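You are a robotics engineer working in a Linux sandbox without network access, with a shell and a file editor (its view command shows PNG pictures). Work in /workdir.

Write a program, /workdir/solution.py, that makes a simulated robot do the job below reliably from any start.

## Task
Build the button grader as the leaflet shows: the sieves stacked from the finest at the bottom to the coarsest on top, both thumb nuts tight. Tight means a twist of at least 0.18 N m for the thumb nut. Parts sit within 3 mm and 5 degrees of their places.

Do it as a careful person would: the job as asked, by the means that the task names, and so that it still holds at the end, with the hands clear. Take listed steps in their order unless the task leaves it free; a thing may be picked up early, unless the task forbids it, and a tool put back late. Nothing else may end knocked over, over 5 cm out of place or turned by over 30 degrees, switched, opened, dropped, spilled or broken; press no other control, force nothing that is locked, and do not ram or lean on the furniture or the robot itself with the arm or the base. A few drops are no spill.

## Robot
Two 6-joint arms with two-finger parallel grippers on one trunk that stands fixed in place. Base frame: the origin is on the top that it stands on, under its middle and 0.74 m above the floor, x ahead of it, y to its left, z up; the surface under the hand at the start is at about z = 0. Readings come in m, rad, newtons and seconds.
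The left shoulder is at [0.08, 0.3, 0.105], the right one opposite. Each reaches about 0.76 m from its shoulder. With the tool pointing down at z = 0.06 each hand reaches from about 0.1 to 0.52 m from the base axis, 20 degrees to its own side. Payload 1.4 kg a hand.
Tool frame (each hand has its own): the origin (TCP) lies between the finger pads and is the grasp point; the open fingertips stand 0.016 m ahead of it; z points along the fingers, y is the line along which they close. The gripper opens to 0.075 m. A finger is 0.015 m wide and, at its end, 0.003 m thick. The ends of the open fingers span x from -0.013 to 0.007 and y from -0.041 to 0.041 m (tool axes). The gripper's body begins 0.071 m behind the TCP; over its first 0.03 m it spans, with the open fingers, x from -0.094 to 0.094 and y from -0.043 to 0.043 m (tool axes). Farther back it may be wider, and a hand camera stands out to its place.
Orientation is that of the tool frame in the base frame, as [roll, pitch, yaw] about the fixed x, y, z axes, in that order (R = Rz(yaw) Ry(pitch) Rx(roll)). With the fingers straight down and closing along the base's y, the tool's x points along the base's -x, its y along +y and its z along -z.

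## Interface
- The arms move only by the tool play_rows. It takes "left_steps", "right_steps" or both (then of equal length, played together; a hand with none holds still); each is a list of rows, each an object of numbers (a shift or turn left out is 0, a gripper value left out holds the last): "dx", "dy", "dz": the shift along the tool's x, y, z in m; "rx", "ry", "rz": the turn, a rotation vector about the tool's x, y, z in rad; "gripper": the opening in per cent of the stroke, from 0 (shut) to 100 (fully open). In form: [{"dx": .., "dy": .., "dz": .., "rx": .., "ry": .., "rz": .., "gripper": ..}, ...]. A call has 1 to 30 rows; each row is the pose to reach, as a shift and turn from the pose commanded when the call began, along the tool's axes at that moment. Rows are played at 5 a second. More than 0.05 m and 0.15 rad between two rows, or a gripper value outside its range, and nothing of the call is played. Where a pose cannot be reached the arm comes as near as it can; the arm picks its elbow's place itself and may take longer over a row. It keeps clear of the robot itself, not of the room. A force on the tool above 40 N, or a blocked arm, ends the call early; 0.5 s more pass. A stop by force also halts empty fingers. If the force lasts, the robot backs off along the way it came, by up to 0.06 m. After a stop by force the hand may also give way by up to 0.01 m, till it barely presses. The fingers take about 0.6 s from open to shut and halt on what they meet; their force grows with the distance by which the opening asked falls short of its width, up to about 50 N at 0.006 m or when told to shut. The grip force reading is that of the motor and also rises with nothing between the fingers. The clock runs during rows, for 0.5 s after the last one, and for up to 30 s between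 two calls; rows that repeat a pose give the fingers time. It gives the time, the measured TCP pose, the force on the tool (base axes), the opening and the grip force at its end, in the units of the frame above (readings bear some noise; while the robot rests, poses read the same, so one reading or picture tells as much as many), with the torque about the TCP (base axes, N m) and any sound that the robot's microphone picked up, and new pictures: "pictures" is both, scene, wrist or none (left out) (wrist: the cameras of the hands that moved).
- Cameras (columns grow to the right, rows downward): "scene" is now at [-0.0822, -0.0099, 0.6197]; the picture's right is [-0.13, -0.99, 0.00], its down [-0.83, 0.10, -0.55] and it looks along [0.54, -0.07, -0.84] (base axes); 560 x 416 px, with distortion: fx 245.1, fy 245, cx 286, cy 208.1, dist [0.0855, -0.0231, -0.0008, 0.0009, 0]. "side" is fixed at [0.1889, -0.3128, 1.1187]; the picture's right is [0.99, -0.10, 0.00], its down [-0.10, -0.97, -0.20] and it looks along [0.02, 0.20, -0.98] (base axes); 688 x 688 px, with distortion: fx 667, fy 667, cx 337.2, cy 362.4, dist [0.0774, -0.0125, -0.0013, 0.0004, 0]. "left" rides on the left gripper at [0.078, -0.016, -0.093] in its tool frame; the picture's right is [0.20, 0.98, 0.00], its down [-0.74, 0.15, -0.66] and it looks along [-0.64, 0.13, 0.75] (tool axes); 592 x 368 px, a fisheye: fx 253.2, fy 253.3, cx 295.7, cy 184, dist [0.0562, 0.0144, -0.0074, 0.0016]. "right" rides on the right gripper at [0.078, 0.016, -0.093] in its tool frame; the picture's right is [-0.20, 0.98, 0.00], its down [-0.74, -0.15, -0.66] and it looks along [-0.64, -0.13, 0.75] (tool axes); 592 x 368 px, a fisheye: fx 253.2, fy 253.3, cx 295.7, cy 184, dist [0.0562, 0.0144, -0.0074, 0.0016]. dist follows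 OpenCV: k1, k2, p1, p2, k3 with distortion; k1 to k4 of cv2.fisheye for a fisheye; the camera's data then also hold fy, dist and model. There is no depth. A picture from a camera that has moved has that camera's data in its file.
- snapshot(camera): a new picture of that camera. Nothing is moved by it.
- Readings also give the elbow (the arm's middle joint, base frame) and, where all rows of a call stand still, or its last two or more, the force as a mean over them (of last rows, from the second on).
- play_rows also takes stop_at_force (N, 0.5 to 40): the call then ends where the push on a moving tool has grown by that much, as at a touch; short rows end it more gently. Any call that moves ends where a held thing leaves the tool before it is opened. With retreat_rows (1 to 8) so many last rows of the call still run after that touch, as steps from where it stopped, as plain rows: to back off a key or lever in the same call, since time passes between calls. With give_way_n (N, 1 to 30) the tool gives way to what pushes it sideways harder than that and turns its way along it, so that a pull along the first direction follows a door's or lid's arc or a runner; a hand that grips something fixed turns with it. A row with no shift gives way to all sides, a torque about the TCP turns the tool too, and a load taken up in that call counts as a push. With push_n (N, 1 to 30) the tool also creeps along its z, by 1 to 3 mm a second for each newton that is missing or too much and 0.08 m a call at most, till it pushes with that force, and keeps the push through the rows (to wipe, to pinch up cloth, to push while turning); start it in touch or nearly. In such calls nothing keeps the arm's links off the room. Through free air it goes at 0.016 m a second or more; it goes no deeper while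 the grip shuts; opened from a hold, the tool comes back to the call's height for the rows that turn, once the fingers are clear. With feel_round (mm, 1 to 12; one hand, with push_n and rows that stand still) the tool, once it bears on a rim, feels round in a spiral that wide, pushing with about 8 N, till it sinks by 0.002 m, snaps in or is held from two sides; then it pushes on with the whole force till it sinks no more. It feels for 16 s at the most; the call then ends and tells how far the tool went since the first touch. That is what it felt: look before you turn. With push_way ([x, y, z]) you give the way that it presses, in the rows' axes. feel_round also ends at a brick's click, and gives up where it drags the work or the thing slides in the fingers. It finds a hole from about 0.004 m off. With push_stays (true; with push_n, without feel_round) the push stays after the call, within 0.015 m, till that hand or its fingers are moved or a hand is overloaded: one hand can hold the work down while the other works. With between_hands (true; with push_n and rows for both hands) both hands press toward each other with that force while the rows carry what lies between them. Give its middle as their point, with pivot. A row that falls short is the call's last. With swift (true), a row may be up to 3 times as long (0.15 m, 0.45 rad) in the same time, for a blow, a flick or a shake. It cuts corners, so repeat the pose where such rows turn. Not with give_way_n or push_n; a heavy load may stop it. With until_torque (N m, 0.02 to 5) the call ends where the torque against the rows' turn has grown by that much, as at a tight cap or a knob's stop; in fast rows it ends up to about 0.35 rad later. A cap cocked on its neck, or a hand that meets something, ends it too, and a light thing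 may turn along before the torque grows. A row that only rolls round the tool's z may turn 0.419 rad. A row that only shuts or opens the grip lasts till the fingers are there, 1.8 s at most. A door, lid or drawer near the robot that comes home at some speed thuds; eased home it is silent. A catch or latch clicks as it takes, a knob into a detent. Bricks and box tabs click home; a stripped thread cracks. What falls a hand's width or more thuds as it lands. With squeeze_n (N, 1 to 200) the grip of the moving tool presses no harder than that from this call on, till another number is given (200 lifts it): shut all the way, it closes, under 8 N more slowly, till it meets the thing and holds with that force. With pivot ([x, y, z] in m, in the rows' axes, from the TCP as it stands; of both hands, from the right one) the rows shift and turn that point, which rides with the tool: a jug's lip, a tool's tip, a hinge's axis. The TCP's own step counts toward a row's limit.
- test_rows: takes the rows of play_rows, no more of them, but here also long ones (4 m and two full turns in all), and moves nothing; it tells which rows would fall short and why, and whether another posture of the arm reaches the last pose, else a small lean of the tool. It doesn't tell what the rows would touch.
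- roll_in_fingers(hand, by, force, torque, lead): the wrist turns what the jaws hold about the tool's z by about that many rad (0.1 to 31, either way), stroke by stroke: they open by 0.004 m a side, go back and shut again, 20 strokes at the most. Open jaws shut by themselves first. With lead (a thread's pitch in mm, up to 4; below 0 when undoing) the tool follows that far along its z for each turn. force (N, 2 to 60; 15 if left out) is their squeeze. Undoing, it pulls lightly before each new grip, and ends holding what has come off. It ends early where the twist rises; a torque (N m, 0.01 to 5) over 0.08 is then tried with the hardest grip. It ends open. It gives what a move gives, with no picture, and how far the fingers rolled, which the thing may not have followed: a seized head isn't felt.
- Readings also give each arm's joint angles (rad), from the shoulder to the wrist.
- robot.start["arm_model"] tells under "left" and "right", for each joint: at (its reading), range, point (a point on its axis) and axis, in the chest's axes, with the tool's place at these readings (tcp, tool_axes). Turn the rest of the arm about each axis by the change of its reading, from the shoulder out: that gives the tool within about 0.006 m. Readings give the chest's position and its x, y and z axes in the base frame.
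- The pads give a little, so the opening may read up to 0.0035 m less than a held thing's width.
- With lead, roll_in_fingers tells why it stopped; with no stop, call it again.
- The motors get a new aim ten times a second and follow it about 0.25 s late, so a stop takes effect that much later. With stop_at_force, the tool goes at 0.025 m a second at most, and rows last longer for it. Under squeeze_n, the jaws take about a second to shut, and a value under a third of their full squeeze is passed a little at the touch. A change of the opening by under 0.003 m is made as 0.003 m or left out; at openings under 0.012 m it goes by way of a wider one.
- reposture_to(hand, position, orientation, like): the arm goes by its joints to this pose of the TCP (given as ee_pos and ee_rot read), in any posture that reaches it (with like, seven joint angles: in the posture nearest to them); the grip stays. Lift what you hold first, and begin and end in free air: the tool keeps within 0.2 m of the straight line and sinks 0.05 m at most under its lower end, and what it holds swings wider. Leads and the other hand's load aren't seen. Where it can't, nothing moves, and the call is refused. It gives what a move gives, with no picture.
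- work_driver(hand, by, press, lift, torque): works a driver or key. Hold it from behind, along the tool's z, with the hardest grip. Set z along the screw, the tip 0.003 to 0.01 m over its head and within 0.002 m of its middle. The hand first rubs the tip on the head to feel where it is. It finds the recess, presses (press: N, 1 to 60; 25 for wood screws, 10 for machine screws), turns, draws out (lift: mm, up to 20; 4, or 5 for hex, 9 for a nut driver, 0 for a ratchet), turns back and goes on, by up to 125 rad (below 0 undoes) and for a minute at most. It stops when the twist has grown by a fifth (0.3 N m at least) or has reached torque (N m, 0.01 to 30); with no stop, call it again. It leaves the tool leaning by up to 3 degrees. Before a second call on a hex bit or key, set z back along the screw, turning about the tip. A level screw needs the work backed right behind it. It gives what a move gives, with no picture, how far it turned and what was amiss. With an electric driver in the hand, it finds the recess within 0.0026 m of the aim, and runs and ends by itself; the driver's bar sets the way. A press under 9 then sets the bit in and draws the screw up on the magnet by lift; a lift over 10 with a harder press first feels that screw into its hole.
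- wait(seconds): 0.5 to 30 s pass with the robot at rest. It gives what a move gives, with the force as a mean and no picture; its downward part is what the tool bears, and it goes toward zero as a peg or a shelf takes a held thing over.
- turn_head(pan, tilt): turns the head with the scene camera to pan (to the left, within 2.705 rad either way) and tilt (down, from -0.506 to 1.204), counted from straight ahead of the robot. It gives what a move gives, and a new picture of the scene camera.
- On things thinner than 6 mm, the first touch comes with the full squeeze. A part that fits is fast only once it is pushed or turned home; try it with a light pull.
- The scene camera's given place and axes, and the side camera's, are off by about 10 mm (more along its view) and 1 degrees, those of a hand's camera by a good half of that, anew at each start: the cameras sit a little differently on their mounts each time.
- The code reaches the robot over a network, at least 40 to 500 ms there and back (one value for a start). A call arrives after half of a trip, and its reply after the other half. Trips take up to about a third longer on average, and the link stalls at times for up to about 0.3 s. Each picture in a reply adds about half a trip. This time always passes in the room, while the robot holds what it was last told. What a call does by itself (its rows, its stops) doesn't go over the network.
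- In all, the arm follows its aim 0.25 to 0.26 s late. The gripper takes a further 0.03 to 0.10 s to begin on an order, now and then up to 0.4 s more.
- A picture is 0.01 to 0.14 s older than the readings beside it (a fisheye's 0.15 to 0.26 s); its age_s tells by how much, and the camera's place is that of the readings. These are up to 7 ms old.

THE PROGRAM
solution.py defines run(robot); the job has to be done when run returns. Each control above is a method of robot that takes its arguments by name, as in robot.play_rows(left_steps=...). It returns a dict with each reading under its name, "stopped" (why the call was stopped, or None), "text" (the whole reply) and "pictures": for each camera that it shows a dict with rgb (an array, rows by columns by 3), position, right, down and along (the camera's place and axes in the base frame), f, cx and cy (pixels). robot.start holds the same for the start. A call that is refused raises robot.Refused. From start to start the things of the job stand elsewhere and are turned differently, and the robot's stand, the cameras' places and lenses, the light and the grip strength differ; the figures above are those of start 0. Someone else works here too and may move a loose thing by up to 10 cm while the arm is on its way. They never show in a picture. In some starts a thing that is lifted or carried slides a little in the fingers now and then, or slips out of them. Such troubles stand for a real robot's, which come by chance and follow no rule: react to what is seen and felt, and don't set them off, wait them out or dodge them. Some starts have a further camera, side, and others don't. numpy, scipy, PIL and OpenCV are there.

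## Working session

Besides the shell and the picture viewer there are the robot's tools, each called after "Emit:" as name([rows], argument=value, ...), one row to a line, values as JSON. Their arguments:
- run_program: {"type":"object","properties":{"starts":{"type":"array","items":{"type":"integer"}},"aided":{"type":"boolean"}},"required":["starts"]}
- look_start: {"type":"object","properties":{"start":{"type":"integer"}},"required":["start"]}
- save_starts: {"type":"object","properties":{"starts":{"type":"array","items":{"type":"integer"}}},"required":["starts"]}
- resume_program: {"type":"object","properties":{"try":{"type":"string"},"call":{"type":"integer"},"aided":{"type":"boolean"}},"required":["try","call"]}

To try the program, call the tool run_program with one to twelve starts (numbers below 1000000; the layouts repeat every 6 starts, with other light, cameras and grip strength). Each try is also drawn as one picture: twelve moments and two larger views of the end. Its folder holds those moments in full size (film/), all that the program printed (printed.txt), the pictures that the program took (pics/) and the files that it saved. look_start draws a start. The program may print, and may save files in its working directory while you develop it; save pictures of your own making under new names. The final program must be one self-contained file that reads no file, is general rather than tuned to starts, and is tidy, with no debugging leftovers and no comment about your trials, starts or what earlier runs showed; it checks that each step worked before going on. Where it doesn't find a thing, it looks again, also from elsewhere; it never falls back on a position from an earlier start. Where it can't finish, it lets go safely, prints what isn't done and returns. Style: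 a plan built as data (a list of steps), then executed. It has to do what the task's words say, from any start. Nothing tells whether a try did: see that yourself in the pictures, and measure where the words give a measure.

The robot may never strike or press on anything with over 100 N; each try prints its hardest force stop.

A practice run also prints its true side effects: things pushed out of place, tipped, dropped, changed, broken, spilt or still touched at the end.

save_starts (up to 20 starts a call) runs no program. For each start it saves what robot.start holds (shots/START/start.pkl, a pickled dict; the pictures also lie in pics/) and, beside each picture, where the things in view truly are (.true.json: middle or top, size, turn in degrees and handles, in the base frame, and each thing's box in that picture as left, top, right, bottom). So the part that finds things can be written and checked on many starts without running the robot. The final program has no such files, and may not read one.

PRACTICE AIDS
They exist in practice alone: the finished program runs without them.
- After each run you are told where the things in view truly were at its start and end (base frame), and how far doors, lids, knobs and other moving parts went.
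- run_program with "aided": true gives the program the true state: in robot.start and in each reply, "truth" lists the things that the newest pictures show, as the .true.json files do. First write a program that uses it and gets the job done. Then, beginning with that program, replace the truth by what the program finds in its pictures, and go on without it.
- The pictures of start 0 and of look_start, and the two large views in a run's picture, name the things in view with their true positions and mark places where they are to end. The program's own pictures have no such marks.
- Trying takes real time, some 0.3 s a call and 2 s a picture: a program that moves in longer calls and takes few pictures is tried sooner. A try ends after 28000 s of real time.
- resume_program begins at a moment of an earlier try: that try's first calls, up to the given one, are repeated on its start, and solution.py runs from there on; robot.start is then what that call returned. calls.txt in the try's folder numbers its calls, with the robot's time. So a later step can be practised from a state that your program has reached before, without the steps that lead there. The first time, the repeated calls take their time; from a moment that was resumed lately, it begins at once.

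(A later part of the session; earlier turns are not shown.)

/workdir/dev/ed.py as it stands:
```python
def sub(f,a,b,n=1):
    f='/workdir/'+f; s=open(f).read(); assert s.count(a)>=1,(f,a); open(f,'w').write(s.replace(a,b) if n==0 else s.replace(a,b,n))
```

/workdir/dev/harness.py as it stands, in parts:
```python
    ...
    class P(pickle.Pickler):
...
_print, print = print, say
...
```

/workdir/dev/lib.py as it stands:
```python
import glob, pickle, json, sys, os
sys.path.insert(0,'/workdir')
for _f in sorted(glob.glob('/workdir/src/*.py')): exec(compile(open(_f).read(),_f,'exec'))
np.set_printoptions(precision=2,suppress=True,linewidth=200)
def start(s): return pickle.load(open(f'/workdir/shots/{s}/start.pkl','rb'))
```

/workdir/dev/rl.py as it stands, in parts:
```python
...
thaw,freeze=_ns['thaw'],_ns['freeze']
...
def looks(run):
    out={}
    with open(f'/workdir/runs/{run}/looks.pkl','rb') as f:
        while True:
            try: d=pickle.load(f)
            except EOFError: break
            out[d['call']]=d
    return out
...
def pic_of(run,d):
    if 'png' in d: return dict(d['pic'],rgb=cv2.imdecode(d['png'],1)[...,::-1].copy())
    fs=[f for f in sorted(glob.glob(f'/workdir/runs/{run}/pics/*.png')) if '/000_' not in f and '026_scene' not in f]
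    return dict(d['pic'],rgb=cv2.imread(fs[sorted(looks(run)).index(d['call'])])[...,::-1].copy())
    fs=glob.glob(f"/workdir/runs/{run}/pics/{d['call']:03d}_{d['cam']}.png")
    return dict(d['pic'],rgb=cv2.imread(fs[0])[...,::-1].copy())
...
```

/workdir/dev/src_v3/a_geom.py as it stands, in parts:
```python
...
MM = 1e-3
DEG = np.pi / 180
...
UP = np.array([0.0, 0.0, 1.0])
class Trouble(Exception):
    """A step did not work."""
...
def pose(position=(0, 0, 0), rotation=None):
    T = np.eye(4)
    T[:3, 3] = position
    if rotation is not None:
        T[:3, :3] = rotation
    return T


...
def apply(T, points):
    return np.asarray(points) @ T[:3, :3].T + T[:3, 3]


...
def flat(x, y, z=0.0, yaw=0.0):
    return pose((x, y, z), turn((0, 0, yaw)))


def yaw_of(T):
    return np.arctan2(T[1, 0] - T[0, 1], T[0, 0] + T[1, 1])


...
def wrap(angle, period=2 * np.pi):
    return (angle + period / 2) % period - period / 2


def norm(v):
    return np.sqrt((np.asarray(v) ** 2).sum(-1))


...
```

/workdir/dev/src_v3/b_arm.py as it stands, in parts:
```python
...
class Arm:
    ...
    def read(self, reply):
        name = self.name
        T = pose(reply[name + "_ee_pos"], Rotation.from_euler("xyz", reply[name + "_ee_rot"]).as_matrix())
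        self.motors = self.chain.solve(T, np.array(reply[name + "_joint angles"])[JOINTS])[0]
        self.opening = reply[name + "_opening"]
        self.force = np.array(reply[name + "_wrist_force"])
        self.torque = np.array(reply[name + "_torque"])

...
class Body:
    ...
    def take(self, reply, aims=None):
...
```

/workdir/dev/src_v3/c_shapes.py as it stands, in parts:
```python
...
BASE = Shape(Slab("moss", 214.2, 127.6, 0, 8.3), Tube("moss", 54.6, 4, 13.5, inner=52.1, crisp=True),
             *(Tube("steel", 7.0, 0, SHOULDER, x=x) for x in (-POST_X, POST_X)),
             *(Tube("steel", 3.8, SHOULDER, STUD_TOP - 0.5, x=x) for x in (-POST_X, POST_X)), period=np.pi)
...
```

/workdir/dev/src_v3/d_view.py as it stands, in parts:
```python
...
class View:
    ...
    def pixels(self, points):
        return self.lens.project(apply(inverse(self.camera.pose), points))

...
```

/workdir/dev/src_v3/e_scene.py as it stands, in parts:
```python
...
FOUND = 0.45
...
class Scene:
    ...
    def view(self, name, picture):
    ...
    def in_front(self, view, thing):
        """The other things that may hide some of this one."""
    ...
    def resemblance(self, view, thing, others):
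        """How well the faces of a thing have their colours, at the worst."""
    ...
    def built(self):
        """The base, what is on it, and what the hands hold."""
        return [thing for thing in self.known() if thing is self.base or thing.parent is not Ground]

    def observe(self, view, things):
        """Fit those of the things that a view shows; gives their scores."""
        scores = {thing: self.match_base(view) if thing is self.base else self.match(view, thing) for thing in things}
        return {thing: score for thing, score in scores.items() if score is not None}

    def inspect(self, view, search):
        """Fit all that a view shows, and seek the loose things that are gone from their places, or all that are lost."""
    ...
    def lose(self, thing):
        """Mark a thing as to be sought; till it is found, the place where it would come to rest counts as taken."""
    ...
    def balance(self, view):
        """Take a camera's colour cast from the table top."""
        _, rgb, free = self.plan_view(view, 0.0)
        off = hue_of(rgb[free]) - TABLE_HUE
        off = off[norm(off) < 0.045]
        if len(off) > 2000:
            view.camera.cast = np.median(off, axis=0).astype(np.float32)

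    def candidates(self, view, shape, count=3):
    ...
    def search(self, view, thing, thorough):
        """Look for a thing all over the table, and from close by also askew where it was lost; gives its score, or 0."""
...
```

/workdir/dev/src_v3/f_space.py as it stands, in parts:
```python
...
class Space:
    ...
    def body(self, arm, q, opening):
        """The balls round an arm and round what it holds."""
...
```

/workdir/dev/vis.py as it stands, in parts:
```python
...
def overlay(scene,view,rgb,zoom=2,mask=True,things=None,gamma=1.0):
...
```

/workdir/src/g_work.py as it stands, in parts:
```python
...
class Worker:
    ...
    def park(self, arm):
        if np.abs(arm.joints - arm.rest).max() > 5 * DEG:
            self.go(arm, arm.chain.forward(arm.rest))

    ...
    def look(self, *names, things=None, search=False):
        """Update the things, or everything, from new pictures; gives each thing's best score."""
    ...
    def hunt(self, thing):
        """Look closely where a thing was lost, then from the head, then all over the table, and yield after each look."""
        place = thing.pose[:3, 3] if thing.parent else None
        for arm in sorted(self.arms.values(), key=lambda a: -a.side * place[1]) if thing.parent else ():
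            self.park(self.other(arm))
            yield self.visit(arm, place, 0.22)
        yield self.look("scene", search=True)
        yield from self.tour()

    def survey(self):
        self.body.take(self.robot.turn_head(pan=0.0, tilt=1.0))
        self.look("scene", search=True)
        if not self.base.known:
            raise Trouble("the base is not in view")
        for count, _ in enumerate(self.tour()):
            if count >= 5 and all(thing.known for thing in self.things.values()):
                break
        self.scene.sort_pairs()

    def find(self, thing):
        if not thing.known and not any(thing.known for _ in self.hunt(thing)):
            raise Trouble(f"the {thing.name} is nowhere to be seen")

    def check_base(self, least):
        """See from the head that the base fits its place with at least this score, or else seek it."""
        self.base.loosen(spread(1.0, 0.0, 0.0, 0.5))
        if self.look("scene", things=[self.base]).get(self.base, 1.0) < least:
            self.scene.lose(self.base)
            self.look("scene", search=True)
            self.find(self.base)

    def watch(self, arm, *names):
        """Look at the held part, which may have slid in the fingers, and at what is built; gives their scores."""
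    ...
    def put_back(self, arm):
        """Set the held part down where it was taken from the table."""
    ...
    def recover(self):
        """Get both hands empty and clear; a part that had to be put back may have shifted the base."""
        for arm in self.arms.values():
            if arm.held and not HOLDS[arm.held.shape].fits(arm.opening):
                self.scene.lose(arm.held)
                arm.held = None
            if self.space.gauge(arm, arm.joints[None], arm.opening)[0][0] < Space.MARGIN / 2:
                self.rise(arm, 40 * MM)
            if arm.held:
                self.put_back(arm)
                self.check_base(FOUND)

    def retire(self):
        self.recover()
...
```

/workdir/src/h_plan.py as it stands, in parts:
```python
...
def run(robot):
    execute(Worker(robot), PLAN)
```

```bash
cd /workdir && awk -F'[][ ]' '$2>=589 && $2<=690' runs/038_start64/log.txt | cut -c1-260
```

```text
[589 1178s]    look right right nut:1.00 | right nut [ 9.6  0.8 -0.1] tilt 1.1/1; base [4.7 2.8 0.3] tilt 0.0/0 yaw 0.2;
[589 1178s] Trying to start the right nut: FORCED put-back.
[593 1194s] FORCED base error -20 45 2.736330973780269
[595 1195s]    look scene base:0.04 | base [ -6.4 -47.6   0.3] tilt 0.0/0 yaw -19.8; right nut [ 9.5 -1.9 -0.6] tilt 0.0/0;
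[597 1198s]    look scene bar:0.28 lid:0.23 pan:0.04 left nut:0.03 left washer:0.00 right washer:0.00 base:0.00 | right nut [ 9.5 -1.9 -0.6] tilt 0.0/0;
[600 1205s]    look scene bar:0.26 lid:0.12 pan:0.04 left nut:0.04 right nut:1.00 left washer:0.00 right washer:0.00 base:0.00 | right nut [ 8.4  2.4 -0.6] tilt 0.0/0;
[603 1213s]    look left right nut:1.00 base:0.00 | right nut [ 7.9  2.5 -0.6] tilt 0.0/0;
[607 1227s]    look right base:0.00 | right nut [ 7.9  2.5 -0.6] tilt 0.0/0;
[610 1233s]    look left base:0.00 | right nut [ 7.9  2.5 -0.6] tilt 0.0/0;
[613 1240s]    look right right nut:0.99 base:0.00 | right nut [ 8.1  1.9 -0.6] tilt 0.0/0;
[616 1247s]    look left base:0.00 | right nut [ 8.1  1.9 -0.6] tilt 0.0/0;
[619 1253s]    look right base:0.00 | right nut [ 8.1  1.9 -0.6] tilt 0.0/0;
[622 1264s]    look left base:0.00 | right nut [ 8.1  1.9 -0.6] tilt 0.0/0;
[626 1280s]    look right right nut:0.98 base:0.00 | right nut [ 7.9  1.6 -0.6] tilt 0.0/0;
[629 1286s]    look left base:0.00 | right nut [ 7.9  1.6 -0.6] tilt 0.0/0;
[632 1294s]    look right right nut:0.97 base:0.00 | right nut [ 6.9  1.5 -0.6] tilt 0.0/0;
[635 1304s]    look left base:0.00 | right nut [ 6.9  1.5 -0.6] tilt 0.0/0;
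[639 1318s]    look right base:0.00 | right nut [ 6.9  1.5 -0.6] tilt 0.0/0;
[642 1324s]    look left base:0.00 | right nut [ 6.9  1.5 -0.6] tilt 0.0/0;
[645 1331s]    look right base:0.00 | right nut [ 6.9  1.5 -0.6] tilt 0.0/0;
[648 1337s]    look left base:0.00 | right nut [ 6.9  1.5 -0.6] tilt 0.0/0;
[651 1343s]    look right base:0.00 | right nut [ 6.9  1.5 -0.6] tilt 0.0/0;
[655 1356s]    look left base:0.00 | right nut [ 6.9  1.5 -0.6] tilt 0.0/0;
[658 1376s] STOPPED stopped in row 19 (right hand): the force on the tool passed its limit at 40 N (the readings are from after the stop); the commanded pose is now the measured one
[658 1376s] Trying to start the right nut: the right arm was stopped: stopped in row 19 (right hand): the force on the tool passed its limit at 40 N (the readings are from after the stop); the commanded pose is now the measured one.
[658 1376s]    mount [ -51.1 -301.6 -226.0] 226.0
[662 1386s]    look scene bar:0.00 lid:0.03 pan:0.04 left nut:0.01 right nut:1.00 left washer:0.00 right washer:0.00 base:1.13 | base [4.5 1.0 0.3] tilt 0.0/0 yaw 0.1; right nut [ 7.3  2.2 -0.6] tilt 0.0/0;
[662 1386s]    chose 5.26 right 140.0 [-8.1  0.0 18.4  0.0  0.0  0.0] 52.0
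[665 1394s]    look right right nut:1.00 | base [4.6 1.0 0.3] tilt 0.0/0 yaw 0.2; right nut [ 8.2  1.1 -0.6] tilt 0.0/0;
[668 1398s]    look right right nut:0.96 | base [4.6 1.0 0.3] tilt 0.0/0 yaw 0.2; right nut [ 9.2  1.3 -0.6] tilt 0.0/0;
[671 1402s]    look right right nut:1.00 | base [4.6 1.0 0.3] tilt 0.0/0 yaw 0.2; right nut [ 9.9  1.6 -0.6] tilt 0.0/0;
[678 1415s]    look right right nut:1.00 | right nut [ 9.0  1.0 -0.0] tilt 0.6/1; base [4.6 1.0 0.3] tilt 0.0/0 yaw 0.2;
[682 1428s]    look right base:0.98 right washer:0.00 | right nut [6.9 0.1 0.6] tilt 1.8/3; base [5.1 0.6 0.2] tilt 0.1/0 yaw 0.7;
[684 1430s]    look right base:0.99 right washer:0.00 | right nut [ 7.0 -0.7 -0.4] tilt 1.8/3; base [5.1 0.5 0.2] tilt 0.1/0 yaw 0.7;
[686 1433s]    look right base:0.97 right washer:0.00 | right nut [ 7.1 -0.6 -0.3] tilt 1.9/3; base [5.0 0.4 0.2] tilt 0.1/0 yaw 0.7;
[686 1433s] Trying to start the right nut: the right nut is no longer seen in the fingers.
```

```bash
cd /workdir && awk -F'[][ ]' '$2>=686 && $2<=830' runs/038_start64/log.txt | grep -v "hover\|turned" | cut -c1-230 | head -60
```

```text
[686 1433s]    look right base:0.97 right washer:0.00 | right nut [ 7.1 -0.6 -0.3] tilt 1.9/3; base [5.0 0.4 0.2] tilt 0.1/0 yaw 0.7;
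[686 1433s] Trying to start the right nut: the right nut is no longer seen in the fingers.
[693 1456s]    look scene base:0.84 | base [5.0 0.6 0.2] tilt 0.1/0 yaw 0.5; right nut [ 7.9 -0.5 -0.6] tilt 0.0/0;
[693 1456s] CHECKED base True [5.0 0.6 0.2] tilt 0.1/0 yaw 0.5
[693 1456s]    mount [  91.1 -319.4 -225.9] 226.0
[693 1456s]    chose 5.26 right 140.0 [-8.1  0.0 18.4  0.0  0.0  0.0] 52.0
[696 1462s]    look right right nut:0.99 | base [5.0 0.6 0.2] tilt 0.1/0 yaw 0.5; right nut [ 9.9 -1.2 -0.6] tilt 0.0/0;
[699 1467s]    look right right nut:0.96 | base [5.0 0.6 0.2] tilt 0.1/0 yaw 0.5; right nut [ 9.7 -0.3 -0.5] tilt 0.0/0;
[702 1471s]    look right right nut:1.00 | base [5.0 0.6 0.2] tilt 0.1/0 yaw 0.5; right nut [10.0  0.9 -0.5] tilt 0.0/0;
[709 1484s]    look right right nut:1.00 | right nut [10.1  0.8 -0.4] tilt 0.8/1; base [5.0 0.6 0.2] tilt 0.1/0 yaw 0.5;
[713 1498s]    look right base:0.98 right washer:0.00 | right nut [ 6.7 -1.0 -0.4] tilt 1.7/3; base [5.1 0.4 0.2] tilt 0.1/0 yaw 0.6;
[715 1501s]    look right base:0.91 right washer:0.00 | right nut [ 6.6 -0.7 -0.0] tilt 1.7/3; base [5.1 0.4 0.2] tilt 0.1/0 yaw 0.6;
[717 1504s]    look right base:0.91 right washer:0.00 | right nut [ 6.5 -0.6 -0.6] tilt 1.6/3; base [5.1 0.3 0.2] tilt 0.1/0 yaw 0.6;
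[717 1504s] Trying to start the right nut: the right nut is no longer seen in the fingers.
[724 1526s]    look scene base:0.87 | base [5.0 0.5 0.2] tilt 0.1/0 yaw 0.5; right nut [ 8.6  0.2 -0.6] tilt 0.0/0;
[724 1526s] CHECKED base True [5.0 0.5 0.2] tilt 0.1/0 yaw 0.5
[724 1526s]    mount [  95.8 -318.6 -225.8] 226.0
[724 1526s]    chose 5.14 right 150.0 [-6.4  0.0 19.6  0.0  0.0  0.0] 52.0
[727 1531s]    look right right nut:0.95 | base [5.0 0.5 0.2] tilt 0.1/0 yaw 0.5; right nut [ 9.5 -1.3 -0.6] tilt 0.0/0;
[730 1536s]    look right right nut:0.97 | base [5.0 0.5 0.2] tilt 0.1/0 yaw 0.5; right nut [10.5 -1.4 -0.6] tilt 0.0/0;
[733 1540s]    look right right nut:0.92 | base [5.0 0.5 0.2] tilt 0.1/0 yaw 0.5; right nut [10.6 -0.3 -0.6] tilt 0.0/0;
[738 1549s]    look right right nut:1.00 | right nut [10.4 -0.6  0.1] tilt 0.6/1; base [5.0 0.5 0.2] tilt 0.1/0 yaw 0.5;
[742 1561s]    look right base:0.87 right nut:1.00 right washer:0.00 | right nut [ 7.0 -0.2  0.1] tilt 2.0/4; base [5.1 0.3 0.2] tilt 0.2/0 yaw 0.7;
[745 1570s]    look left base:0.90 left washer:0.50 right washer:0.00 | right nut [7.3 0.3 0.4] tilt 2.1/4; base [5.5 0.5 0.2] tilt 0.2/0 yaw 0.6;
[749 1575s]    look right left base:0.92 right nut:1.00 right washer:0.00 left washer:0.53 | right nut [ 7.8  4.6 -2.0] tilt 1.6/3; base [5.7 0.5 0.2] tilt 0.2/0 yaw 0.5;
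[753 1581s]    look right left base:1.00 right nut:1.00 right washer:0.00 left washer:0.50 | right nut [ 7.6  4.4 -2.2] tilt 0.1/1; base [5.7 0.6 0.2] tilt 0.2/0 yaw 0.5;
[759 1600s]    look right base:0.96 lid:0.01 right nut:0.96 right washer:0.00 | right nut [10.1  2.1 -1.7] tilt 3.4/3; base [5.8 0.6 0.2] tilt 0.2/0 yaw 0.6;
[759 1600s]    started [ -0.4   4.7   5.2   3.0  -1.4 -59.3] 3.42
[764 1615s]    look left base:0.90 right washer:0.00 | right nut [ 6.8  3.6 -2.7] tilt 3.4/2; base [5.9 0.8 0.2] tilt 0.2/0 yaw 0.5;
[768 1620s]    look right left base:0.91 right nut:1.00 right washer:0.00 | right nut [ 7.7  0.9 -1.3] tilt 1.2/1; base [5.8 0.8 0.2] tilt 0.2/0 yaw 0.5;
[773 1628s]    look right left base:0.92 right nut:1.00 right washer:0.00 | right nut [ 7.7  1.4 -1.5] tilt 1.0/1; base [5.9 0.9 0.2] tilt 0.2/0 yaw 0.5;
[779 1647s]    look right base:0.98 lid:0.01 right nut:1.00 right washer:0.00 | right nut [ 6.8  0.7 -0.4] tilt 1.4/0; base [4.9 1.8 0.2] tilt 0.2/0 yaw 0.6;
[779 1647s]    started [  0.0  -0.2   0.5   0.3  -1.3 -60.5] 1.36
[782 1652s]    look right base:0.98 lid:0.01 right nut:0.91 right washer:0.00 | base [5.2 1.5 0.2] tilt 0.2/0 yaw 0.7; right nut [ 7.6  0.6 -0.8] tilt 0.2/0;
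[782 1652s]    nut true [0.156, -0.033, 0.243] -13.0 base [0.142, 0.051, 0.118] -80.0
[783 1656s] STEP 16 tighten the left nut t=1656 pics=218 cpu=186 real=4175
[783 1656s]    mount [-0.0  0.1  0.0] 233.13
[783 1656s]    stroke left 35.0 -36.33 -96.33
[787 1668s]    look left base:0.94 left nut:0.92 left washer:0.55 | base [5.4 1.5 0.2] tilt 0.2/0 yaw 0.4; left nut [ 5.4  1.0 -0.5] tilt 0.1/0;
[787 1668s]    nut true [0.127, 0.136, 0.242] -60.0 base [0.142, 0.051, 0.118] -80.0
[791 1676s]    look left base:0.89 left nut:1.00 right washer:0.00 | base [6.1 1.2 0.2] tilt 0.2/0 yaw 0.4; left nut [ 6.0  0.7 -0.4] tilt 0.2/0;
[791 1676s]    nut true [0.127, 0.136, 0.242] -60.0 base [0.142, 0.051, 0.118] -80.0
[798 1691s]    look left base:0.90 left nut:1.00 right washer:0.00 | base [6.5 1.2 0.2] tilt 0.2/0 yaw 0.3; left nut [ 6.6  0.7 -0.2] tilt 0.2/0;
[798 1691s]    nut true [0.127, 0.136, 0.242] -60.0 base [0.142, 0.051, 0.118] -80.0
[804 1707s]    look left base:0.91 left nut:1.00 right washer:0.00 | base [6.6 1.4 0.2] tilt 0.2/0 yaw 0.3; left nut [ 6.6  1.1 -0.4] tilt 0.2/0;
[804 1707s]    nut true [0.127, 0.136, 0.242] -118.0 base [0.142, 0.051, 0.118] -80.0
[810 1722s]    look left base:0.89 left nut:1.00 right washer:0.00 | base [6.7 1.4 0.2] tilt 0.2/0 yaw 0.4; left nut [ 6.6  0.9 -0.8] tilt 0.2/0;
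[810 1722s]    nut true [0.127, 0.136, 0.242] -175.0 base [0.142, 0.051, 0.118] -80.0
[816 1737s]    look left base:0.86 left nut:1.00 left washer:0.54 right washer:0.00 | base [6.7 1.3 0.2] tilt 0.2/0 yaw 0.6; left nut [6.4 0.7 0.2] tilt 0.2/0;
[816 1737s]    nut true [0.127, 0.136, 0.241] 127.0 base [0.142, 0.051, 0.118] -80.0
[822 1753s]    look left base:0.91 left nut:1.00 left washer:0.46 right washer:0.00 | base [6.9 1.2 0.2] tilt 0.2/0 yaw 0.5; left nut [ 6.6  0.7 -0.1] tilt 0.2/0;
[822 1753s]    nut true [0.127, 0.136, 0.241] 69.0 base [0.142, 0.051, 0.118] -80.0
[828 1769s]    look left base:0.88 left nut:0.96 left washer:0.38 right washer:0.00 | base [6.8 1.5 0.2] tilt 0.2/0 yaw 0.4; left nut [ 6.7  0.9 -0.3] tilt 0.2/0;
[828 1769s]    nut true [0.127, 0.136, 0.241] 9.0 base [0.142, 0.051, 0.118] -80.0
```

View /workdir/runs/038_start64/film.png

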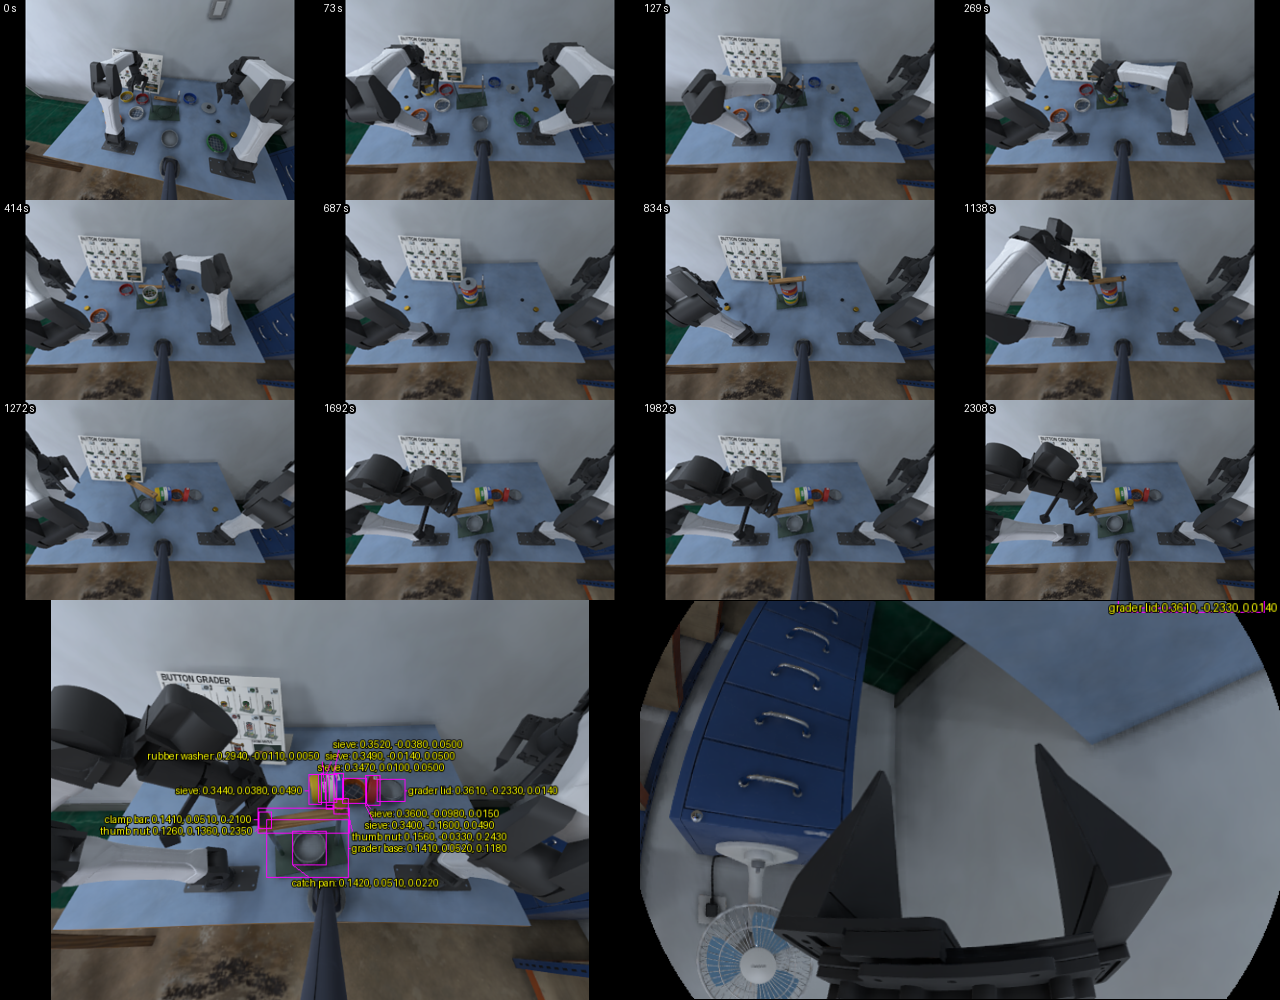

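```bash
cd /workdir && for s in 60 63; do echo == $s; grep -A9 "FORCED nut not seen at \(4.8\|8.0\)" runs/038_start$s/log.txt | cut -c1-250 | head -24; done; grep -h " mount " runs/038*/log.txt | grep -v "226.0$" | awk '{$1="";$2="";print}' | tr '\n' ';'
```

```text
== 60
[560 946s] Trying to start the left nut: FORCED nut not seen at 8.0.
[563 950s]    look left base:0.81 white sieve:0.55 blue sieve:0.50 orange sieve:0.47 red sieve:0.57 lid:0.52 left washer:0.57 left nut:1.31 | base [2.2 1.1 0.5] tilt 0.2/0 yaw 0.6; left nut [ 2.9 -0.2 -1.1] tilt 2.1/0;
[563 950s]    mount [ 0.5 -1.5 -0.0] 233.16
[563 950s] STEP 15 start the right nut t=950 pics=158 cpu=139 real=2316
[563 950s]    mount [ -36.3 -361.9 -226.2] 226.0
[563 950s]    chose 5.51 right 140.0 [-8.1  0.0 18.4  0.0  0.0  0.0] 52.0
[567 960s]    look right right nut:1.00 | base [1.9 0.8 0.5] tilt 0.2/0 yaw 0.6; right nut [ 4.3 -0.9 -0.6] tilt 0.0/0;
[570 963s]    look right right nut:1.00 | base [1.9 0.8 0.5] tilt 0.2/0 yaw 0.6; right nut [ 4.0 -0.4 -0.6] tilt 0.0/0;
[573 966s]    look right right nut:0.99 | base [1.9 0.9 0.5] tilt 0.2/0 yaw 0.6; right nut [ 3.5  0.6 -0.6] tilt 0.0/0;
[578 974s]    look right right nut:1.00 | right nut [ 3.9  1.1 -0.3] tilt 0.2/2; base [1.9 0.9 0.5] tilt 0.2/0 yaw 0.6;
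--
[686 1204s] Trying to tighten the left nut: FORCED nut not seen at 4.8.
[690 1210s]    look left base:0.84 white sieve:0.51 blue sieve:0.50 orange sieve:0.48 red sieve:0.56 lid:0.55 left washer:0.04 left nut:0.99 | base [4.0 0.6 0.5] tilt 0.2/0 yaw 0.5; left nut [ 381.7 -222.6 -234.5] tilt 0.0/0;
[690 1210s]    mount [ 379.1 -395.2 -226.2] 226.0
[690 1210s]    chose 5.17 right 140.0 [-8.1  0.0 18.4  0.0  0.0  0.0] 52.0
[694 1222s]    look right left nut:0.00 | base [4.0 0.6 0.5] tilt 0.2/0 yaw 0.5;
[694 1222s] Trying to tighten the left nut: the left nut is no longer where it was.
[697 1228s]    look scene base:0.88 pan:0.46 left washer:0.00 right washer:0.58 left nut:0.00 | base [2.8 1.0 0.5] tilt 0.2/0 yaw 0.5;
[700 1234s]    look left base:0.66 yellow sieve:0.56 left nut:0.00 | base [2.7 1.1 0.5] tilt 0.2/0 yaw 0.5;
[704 1246s]    look right base:0.84 yellow sieve:0.48 blue sieve:0.54 left nut:0.00 | base [2.5 1.0 0.5] tilt 0.2/0 yaw 0.4;
[707 1251s]    look left base:0.93 left nut:0.00 | base [2.4 1.1 0.5] tilt 0.2/0 yaw 0.4;
== 63
[526 949s] Trying to start the left nut: FORCED nut not seen at 8.0.
[529 953s]    look left base:0.78 white sieve:0.53 red sieve:0.52 lid:0.53 left washer:0.46 left nut:1.02 | base [ 4.2 -8.1  0.5] tilt 0.1/0 yaw -1.8; left nut [388.3   5.4  -0.5] tilt 0.0/0;
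[529 953s]    mount [ 341.7 -486.4 -226.1] 226.0
[529 953s]    chose 5.7 right 145.0 [-7.3  0.0 19.0  0.0  0.0  0.0] 52.0
[533 965s]    look right left nut:0.00 | base [ 4.2 -8.1  0.5] tilt 0.1/0 yaw -1.8;
[533 965s] Trying to start the left nut: the left nut is no longer where it was.
[536 971s]    look scene base:0.40 green sieve:0.60 lid:0.55 left washer:0.00 left nut:0.00 | base [ 3.5 -8.5  0.5] tilt 0.1/0 yaw -1.9;
[539 979s]    look left base:0.68 left nut:0.00 | base [ 3.4 -8.5  0.5] tilt 0.1/0 yaw -1.9;
[543 993s]    look right base:0.82 left nut:0.00 | base [ 2.6 -8.7  0.5] tilt 0.1/0 yaw -2.1;
[546 999s]    look left left nut:0.00 | base [ 2.6 -8.7  0.5] tilt 0.1/0 yaw -2.1;
  mount [ 1.8 -0.8 -0.0] 232.88;  mount [ 0.1 0.1 -0.0] 232.9;  mount [ 2.6 -1.3 -0.0] 229.72;  mount [ 0.8 -0.2 -0.0] 227.0;  mount [ 2.6 -3.0 -0.0] 232.04;  mount [ 0.7 -0.0 -0.0] 233.2;  mount [ 2.7 -3.3 -0.0] 229.23;  mount [ 0.5 -1.5 -0.0] 233.16;  mount [-0.4 0.4 1.8] 234.0;  mount [ 1.7 -1.6 -0.0] 233.2;  mount [ 0.6 -0.0 -0.0] 233.18;  mount [ 1.4 -2.1 -0.0] 230.69;  mount [ 1.2 -1.4 -0.0] 226.36;  mount [ 3.4 -1.2 0.0] 232.9;  mount [-0.0 0.1 0.0] 233.13;  mount [0.8 3.5 0.0] 229.86;  mount [ 2.0 -2.3 -0.0] 232.1;  mount [ 0.2 0.0 -0.0] 233.03;  mount [ 0.9 -1.2 -0.0] 230.25;  mount [ 3.3 -4.1 -0.0] 231.88;  mount [ 0.4 -0.1 -0.0] 233.19;  mount [ 3.4 -5.2 0.0] 229.28;  mount [ 1.0 -0.8 0.0] 233.69;  mount [ 0.3 0.1 -0.0] 233.29;  mount [ 0.2 -0.4 -0.0] 231.93;  mount [ 0.8 -1.6 -0.0] 226.41;  mount [ 0.9 -0.0 -0.0] 233.67;  mount [ 0.3 0.2 -0.0] 232.99;  mount [ 1.8 -2.0 -0.0] 230.16;  mount [ 0.5 -0.1 -0.0] 227.09;  mount [ 1.4 -1.8 -0.0] 232.86;  mount [ 0.2 -0.2 -0.0] 233.09;  mount [ 2.1 -3.4 -0.0] 228.92;  mount [ 2.0 -2.1 -0.0] 232.34;  mount [ 0.4 0.1 -0.0] 233.44;  mount [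 2.1 -2.5 -0.0] 229.97;  mount [ 1.7 -2.3 -0.0] 226.05;
```

```bash
cd /workdir && python3 - <<'E'
import sys; sys.path.insert(0,'dev')
from ed import sub
f='src/g_work.py'
sub(f,'''    def survey(self):
        self.body.take(self.robot.turn_head(pan=0.0, tilt=1.0))
        self.look("scene", search=True)
        if not self.base.known:
            raise Trouble("the base is not in view")
''','''    def scan(self):
        """Search with the head alone, turned this way and that, and yield after each look."""
        for pan, tilt in ((0.0, 1.0), (0.3, 0.9), (-0.3, 0.9)):
            self.body.take(self.robot.turn_head(pan=pan, tilt=tilt))
            yield self.look("scene", search=True)

    def survey(self):
        self.find(self.base)
''')
sub(f,'''    def find(self, thing):
        if not thing.known and not any(thing.known for _ in self.hunt(thing)):
''','''    def find(self, thing):
        """Seek a thing if it is lost; the hands take no part in seeking the base, as they could knock it."""
        if not thing.known and not any(thing.known for _ in (self.scan() if thing is self.base else self.hunt(thing))):
''')
sub(f,'''            self.look("scene", search=True)
            self.find(self.base)

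    def watch''','''            self.find(self.base)

    def watch''')
sub(f,'''                self.put_back(arm)
                self.check_base(FOUND)
''','''                self.put_back(arm)
                self.park(arm)
                self.check_base(FOUND)
''')
E
cd dev && cat > sb.py <<'E'
from rl import *
from multiprocessing import Pool
import glob
def one(run):
    L=looks(run); out=[]
    rng=np.random.default_rng(1)
    log=open(f'/workdir/runs/{run}/log.txt').read()
    import re
    calls=[int(c) for c in re.findall(r'\[(\d+) \d+s\] CHECKED',log)][:2]
    pics=[c for c in calls if c in L and L[c]['cam']=='scene']
    forced=re.search(r'\[(\d+) \d+s\] FORCED base',log)
    items=[(c,None) for c in pics]
    if forced:
        c=int(forced[1]); prev=max(k for k in L if k<c); items.append((c+2,prev))
    for c,prev in items:
        d=L[c]; p=pic_of(run,d)
        def state():
            w=thaw(d['state'])
            if prev: 
                o=thaw(L[prev]['state']); w.base.nominal=o.base.nominal
            return w
        w=state(); true=w.base.pose.copy(); v=w.scene.view('scene',p)
        sc=w.scene.observe(v,w.scene.built())
        line=f'{run[4:]} {c} '+' '.join(f'{t.name[:7]}:{s:.2f}' for t,s in sc.items())
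        res=[]
        for k in range(8):
            w=state(); a=rng.uniform(0,6.28); r=rng.choice([0,20,45,80])*MM
            w.base.nominal=w.base.nominal@flat(r*np.cos(a),r*np.sin(a),0,rng.choice([0,10,-20,20])*DEG)
            w.scene.lose(w.base); v=w.scene.view('scene',p); w.scene.balance(v); w.scene.inspect(v,True)
            res.append(f'{norm((w.base.pose-true)[:2,3])*1000:.0f}/{wrap(yaw_of(w.base.pose)-yaw_of(true))/DEG:.0f}' if w.base.known else 'LOST')
        out.append(line+'\n      '+' '.join(res))
    return '\n'.join(out)
if __name__=='__main__':
    with Pool(6) as P:
        for r in P.map(one,[f.split('/')[-1] for f in sorted(glob.glob('/workdir/runs/038_*'))]): print(r)
E
nproc; time OMP_NUM_THREADS=1 python3 sb.py
```

```text
2
start58 198 base:0.59 yellow :0.68 white s:0.89
      19/-11 LOST 15/13 15/13 15/13 15/13 15/13 17/13
start58 402 base:0.59 yellow :0.87 green s:0.71 white s:0.90 blue si:0.57 orange :0.95 red sie:0.58 bar:0.99 lid:0.77
      4/3 4/3 6/3 7/3 3/3 LOST 4/3 LOST
start58 546 base:0.58 yellow :0.84 green s:0.70 white s:0.90 blue si:0.57 orange :0.92 red sie:0.72 bar:0.99 lid:0.85 left nu:0.97 left wa:0.42 right w:0.95
      1/0 24/-12 5/3 LOST 1/0 17/-8 5/3 23/-12
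start59 197 base:0.85 yellow :0.67 white s:0.89 pan:0.36
      1/0 1/0 1/0 1/0 1/0 1/0 1/0 3/0
start59 430 base:0.82 yellow :0.80 green s:0.64 white s:0.86 blue si:0.62 orange :0.91 red sie:0.75 bar:1.00 lid:0.57 pan:0.41
      2/0 2/0 3/-0 2/0 1/-0 2/0 2/0 1/0
start59 595 base:0.83 yellow :0.81 green s:0.66 white s:0.83 blue si:0.62 orange :0.92 red sie:0.77 bar:0.96 lid:0.62 pan:0.36 left nu:0.95 left wa:0.24 right w:0.91
      1/-0 2/0 2/0 3/-0 2/0 2/0 2/0 2/-0
start60 195 base:0.89 yellow :0.69 green s:0.65 white s:0.94 pan:0.46
      0/-0 LOST 0/-0 0/-0 1/-0 0/-0 0/-0 2/0
start60 429 base:0.89 yellow :0.78 green s:0.73 white s:0.84 blue si:0.70 orange :0.94 red sie:0.75 bar:0.97 lid:0.80 pan:0.41
      1/1 1/1 2/1 0/1 4/0 1/1 1/1 1/1
start60 584 base:0.85 yellow :0.79 green s:0.71 white s:0.85 blue si:0.68 orange :0.96 red sie:0.77 bar:0.97 lid:0.78 pan:0.44 left nu:0.95 left wa:0.52 right w:0.95
      1/0 1/0 1/1 2/0 1/0 1/0 1/0 1/1
start62 201 base:0.86 yellow :0.75 green s:0.29 white s:0.94 pan:0.43
      2/-0 LOST 2/-0 2/-0 1/-0 2/-0 2/-0 2/-0
start62 417 base:0.84 yellow :0.83 green s:0.67 white s:0.87 blue si:0.69 orange :0.98 red sie:0.73 bar:1.00 lid:0.69 pan:0.41
      1/0 1/0 2/0 1/0 1/0 1/0 1/0 1/0
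start62 559 base:0.82 yellow :0.83 green s:0.65 white s:0.82 blue si:0.67 orange :1.00 red sie:0.77 bar:0.97 lid:0.58 pan:0.40 left nu:0.95 right w:1.00
      1/0 1/0 1/0 3/0 1/0 1/0 2/1 1/0
start63 205 base:0.61 green s:0.06 white s:0.87
      0/0 0/0 0/0 0/0 1/0 0/0 0/0 2/0
start63 403 base:0.58 yellow :0.83 green s:0.60 white s:0.93 orange :0.96 red sie:0.69 bar:1.00 lid:0.54
      LOST LOST LOST LOST LOST LOST LOST LOST
start64 209 base:0.90 yellow :0.57 white s:0.94
      1/0 LOST 1/0 1/0 1/0 1/0 1/0 3/0
start64 419 base:0.94 yellow :0.80 green s:0.72 white s:0.81 blue si:0.46 orange :1.00 red sie:0.74 bar:0.98 lid:0.88
      2/0 2/0 3/1 4/1 2/-0 2/0 2/0 1/0
start64 595 base:0.92 yellow :0.80 green s:0.67 white s:0.78 orange :0.96 red sie:0.77 bar:0.95 lid:0.88 left nu:0.95 left wa:0.30 right w:0.85
      1/0 1/0 1/0 1/0 1/0 1/-0 1/0 1/0
start65 226 base:0.86 white s:0.90
      1/0 LOST 1/1 1/1 1/1 2/1 1/0 1/1
start65 427 base:0.86 yellow :0.79 green s:0.68 white s:0.88 blue si:0.59 orange :0.93 red sie:0.75 bar:1.00 lid:0.74
      0/0 0/0 1/0 2/0 0/0 0/-0 0/0 0/0
start65 584 base:0.85 yellow :0.76 green s:0.70 white s:0.86 blue si:0.58 orange :0.95 red sie:0.75 bar:0.97 lid:0.61 left nu:0.96 left wa:0.61 right w:0.91
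      2/0 2/0 2/0 3/0 2/0 2/0 2/0 2/0
start66 201 base:0.87 white s:0.97 pan:0.14
      1/-0 1/-0 1/-0 0/-0 1/-0 1/-0 1/-0 2/-0
start66 404 base:0.82 yellow :0.81 green s:0.61 white s:0.86 blue si:0.54 orange :0.92 red sie:0.79 bar:0.94 lid:0.80 pan:0.12
      1/0 1/0 2/-0 4/-0 2/0 1/0 1/0 0/0
start66 560 base:0.83 yellow :0.81 green s:0.61 white s:0.86 blue si:0.53 orange :0.90 red sie:0.77 bar:0.96 lid:0.82 pan:0.07 left nu:0.95 right w:0.86
      1/0 1/0 1/0 3/0 1/0 1/0 1/0 1/0
start67 202 base:0.85 yellow :0.50 white s:0.96
      1/0 LOST 1/0 1/0 1/0 1/0 1/0 1/0
start67 416 base:0.77 yellow :0.77 green s:0.60 white s:0.88 orange :0.96 red sie:0.65 bar:0.98 lid:0.61
      1/-0 1/-0 1/0 1/-0 2/-0 1/-0 1/-0 1/-0
start67 576 base:0.70 yellow :0.77 green s:0.66 white s:0.88 orange :0.96 red sie:0.64 bar:0.97 lid:0.63 left nu:0.97 right w:0.95
      2/0 2/0 2/0 3/0 2/0 2/0 2/0 2/0
start68 199 base:0.53 green s:0.27 white s:0.90 pan:0.07
      6/-4 LOST LOST 14/2 LOST LOST 11/-0 LOST
start68 408 base:0.56 yellow :0.74 green s:0.66 white s:0.84 blue si:0.66 orange :0.95 red sie:0.69 bar:0.97 lid:0.72 pan:0.05
      10/1 10/1 10/1 9/1 12/2 LOST 10/1 10/1
start68 572 base:0.54 yellow :0.73 green s:0.68 white s:0.85 blue si:0.66 orange :0.96 red sie:0.71 bar:0.97 lid:0.68 pan:0.05 left nu:0.98 right w:1.00
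      9/2 8/-2 2/0 4/-0 7/1 9/-2 8/1 2/0
start69 208 base:0.89 green s:0.25 white s:0.91
      0/-0 LOST 0/-0 0/-0 0/-0 0/-0 0/-0 1/0
start69 416 base:0.89 yellow :0.72 green s:0.65 white s:0.89 orange :0.94 red sie:0.74 bar:1.00 lid:0.62 pan:0.34
      1/0 1/0 1/0 2/0 3/0 1/0 1/0 1/0
start69 568 base:0.83 yellow :0.74 green s:0.65 white s:0.86 orange :0.96 red sie:0.70 bar:0.99 lid:0.60 pan:0.36 left nu:0.92 right w:0.91
      1/-0 1/-0 1/-0 1/-0 1/-0 1/-0 1/-0 1/0
start73 208 base:0.89 yellow :0.64 white s:0.99 pan:0.34
      1/0 LOST 1/0 1/0 1/0 1/0 1/0 2/0
start73 401 base:0.89 yellow :0.81 green s:0.65 white s:0.92 blue si:0.58 orange :0.93 red sie:0.63 bar:0.99 lid:0.68 pan:0.36
      1/0 1/0 3/-0 1/-0 1/-0 1/-0 1/0 1/-0
start73 548 base:0.87 yellow :0.83 green s:0.67 white s:0.96 blue si:0.58 orange :0.91 red sie:0.62 bar:0.95 lid:0.65 pan:0.29 left nu:0.97 right w:0.95
      1/0 1/0 1/0 2/-0 1/0 1/0 1/0 1/0
real	6m38.807s
user	10m44.097s
sys	0m11.622s
```

```bash
cd /workdir/dev && grep -H "^\[19 " ../runs/038*/log.txt | cut -c9-120; cat > sb2.py <<'E'
from rl import *
ims=[]
for run,c in (('038_start58',402),('038_start63',403),('038_start68',408),('038_start64',419),('038_start64',597),('038_start64',693)):
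    L=looks(run); d=L[c]; w=thaw(d['state']); p=pic_of(run,d); v=w.scene.view('scene',p)
    if w.base.known:
        sc=w.scene.observe(v,w.scene.built()); print(run,c,'res',w.scene.resemblance(v,w.base,w.scene.in_front(v,w.base)),{t.name:round(s,2) for t,s in sc.items()}, v.camera.cast)
    else: print(w.base.pose[:3,3], [ (T[:2,3]*1000,yaw_of(T)/DEG) for T in w.scene.candidates(v,BASE)])
    im=overlay(w.scene,v,p['rgb'],4,things=[w.base],gamma=0.7)
    u=(v.pixels(apply(w.base.pose,UP*0.1))*4).astype(int); x=np.clip(u[0]-260,0,im.shape[1]-520); y=np.clip(u[1]-260,0,im.shape[0]-520)
    ims.append(im[y:y+520,x:x+520])
cv2.imwrite('/workdir/view/sb.png',np.vstack([np.hstack(ims[:3]),np.hstack(ims[3:])]))
E
python3 sb2.py
```

```text
038_start58/log.txt:[19 29s]    look scene base:1.25 | base [-14.6  -3.9   0.3] tilt 0.0/0 yaw -0.8;
038_start59/log.txt:[19 26s]    look scene base:1.23 | base [-7.0 -5.8  0.3] tilt 0.0/0 yaw -0.5;
038_start60/log.txt:[19 28s]    look scene base:1.22 | base [-4.5  3.4  0.3] tilt 0.0/0 yaw 0.7;
038_start62/log.txt:[19 29s]    look scene base:1.20 | base [-1.4  8.9  0.3] tilt 0.0/0 yaw 0.5;
038_start63/log.txt:[19 30s]    look scene base:1.24 left washer:0.00 right washer:0.00 | base [-17.5 -11.7   0.
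038_start64/log.txt:[19 34s]    look scene base:1.26 right washer:0.00 | base [-9.6  4.3  0.3] tilt 0.0/0 yaw 0.
038_start65/log.txt:[19 26s]    look scene base:1.26 | base [-2.7 -0.5  0.3] tilt 0.0/0 yaw 0.8;
038_start66/log.txt:[19 27s]    look scene base:1.23 left washer:0.00 right washer:0.00 | base [-0.3 -3.6  0.3] 
038_start67/log.txt:[19 27s]    look scene base:1.23 | base [-18.0   4.9   0.3] tilt 0.0/0 yaw 0.3;
038_start68/log.txt:[19 29s]    look scene base:1.26 right washer:0.00 | base [-14.9  -0.8   0.3] tilt 0.0/0 yaw
038_start69/log.txt:[19 29s]    look scene base:1.24 | base [-12.9   1.7   0.3] tilt 0.0/0 yaw -0.9;
038_start73/log.txt:[19 29s]    look scene base:1.24 | base [9.6 2.8 0.3] tilt 0.0/0 yaw -0.7;
038_start58 402 res 0.24163634 {'base': np.float64(0.59), 'yellow sieve': np.float64(0.87), 'green sieve': np.float64(0.71), 'white sieve': np.float64(0.9), 'blue sieve': np.float64(0.57), 'orange sieve': np.float64(0.95), 'red sieve': np.float64(0.58), 'bar': np.float64(0.99), 'lid': np.float64(0.77)} [ 0.0 -0.0]
038_start63 403 res 0.2724883 {'base': np.float64(0.58), 'yellow sieve': np.float64(0.83), 'green sieve': np.float64(0.6), 'white sieve': np.float64(0.93), 'orange sieve': np.float64(0.96), 'red sieve': np.float64(0.69), 'bar': np.float64(1.0), 'lid': np.float64(0.54)} [ 0.0 -0.0]
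038_start68 408 res 0.21016185 {'base': np.float64(0.56), 'yellow sieve': np.float64(0.74), 'green sieve': np.float64(0.66), 'white sieve': np.float64(0.84), 'blue sieve': np.float64(0.66), 'orange sieve': np.float64(0.95), 'red sieve': np.float64(0.69), 'bar': np.float64(0.97), 'lid': np.float64(0.72), 'pan': np.float64(0.05)} [ 0.0 -0.0]
038_start64 419 res 0.49193537 {'base': np.float64(0.94), 'yellow sieve': np.float64(0.8), 'green sieve': np.float64(0.72), 'white sieve': np.float64(0.81), 'blue sieve': np.float64(0.46), 'orange sieve': np.float64(1.0), 'red sieve': np.float64(0.74), 'bar': np.float64(0.98), 'lid': np.float64(0.88)} [-0.0  0.0]
[0.3 0.0 0.0] [(array([300.0, 156.0]), np.float64(52.5)), (array([320.0, 162.0]), np.float64(37.499999999999986)), (array([304.0, 136.0]), np.float64(67.5))]
038_start64 693 res 0.63643426 {'base': np.float64(0.84), 'white sieve': np.float64(0.81), 'bar': np.float64(0.99), 'lid': np.float64(0.07), 'pan': np.float64(0.87), 'left nut': np.float64(0.89), 'right washer': np.float64(0.0)} [-0.0  0.0]
```

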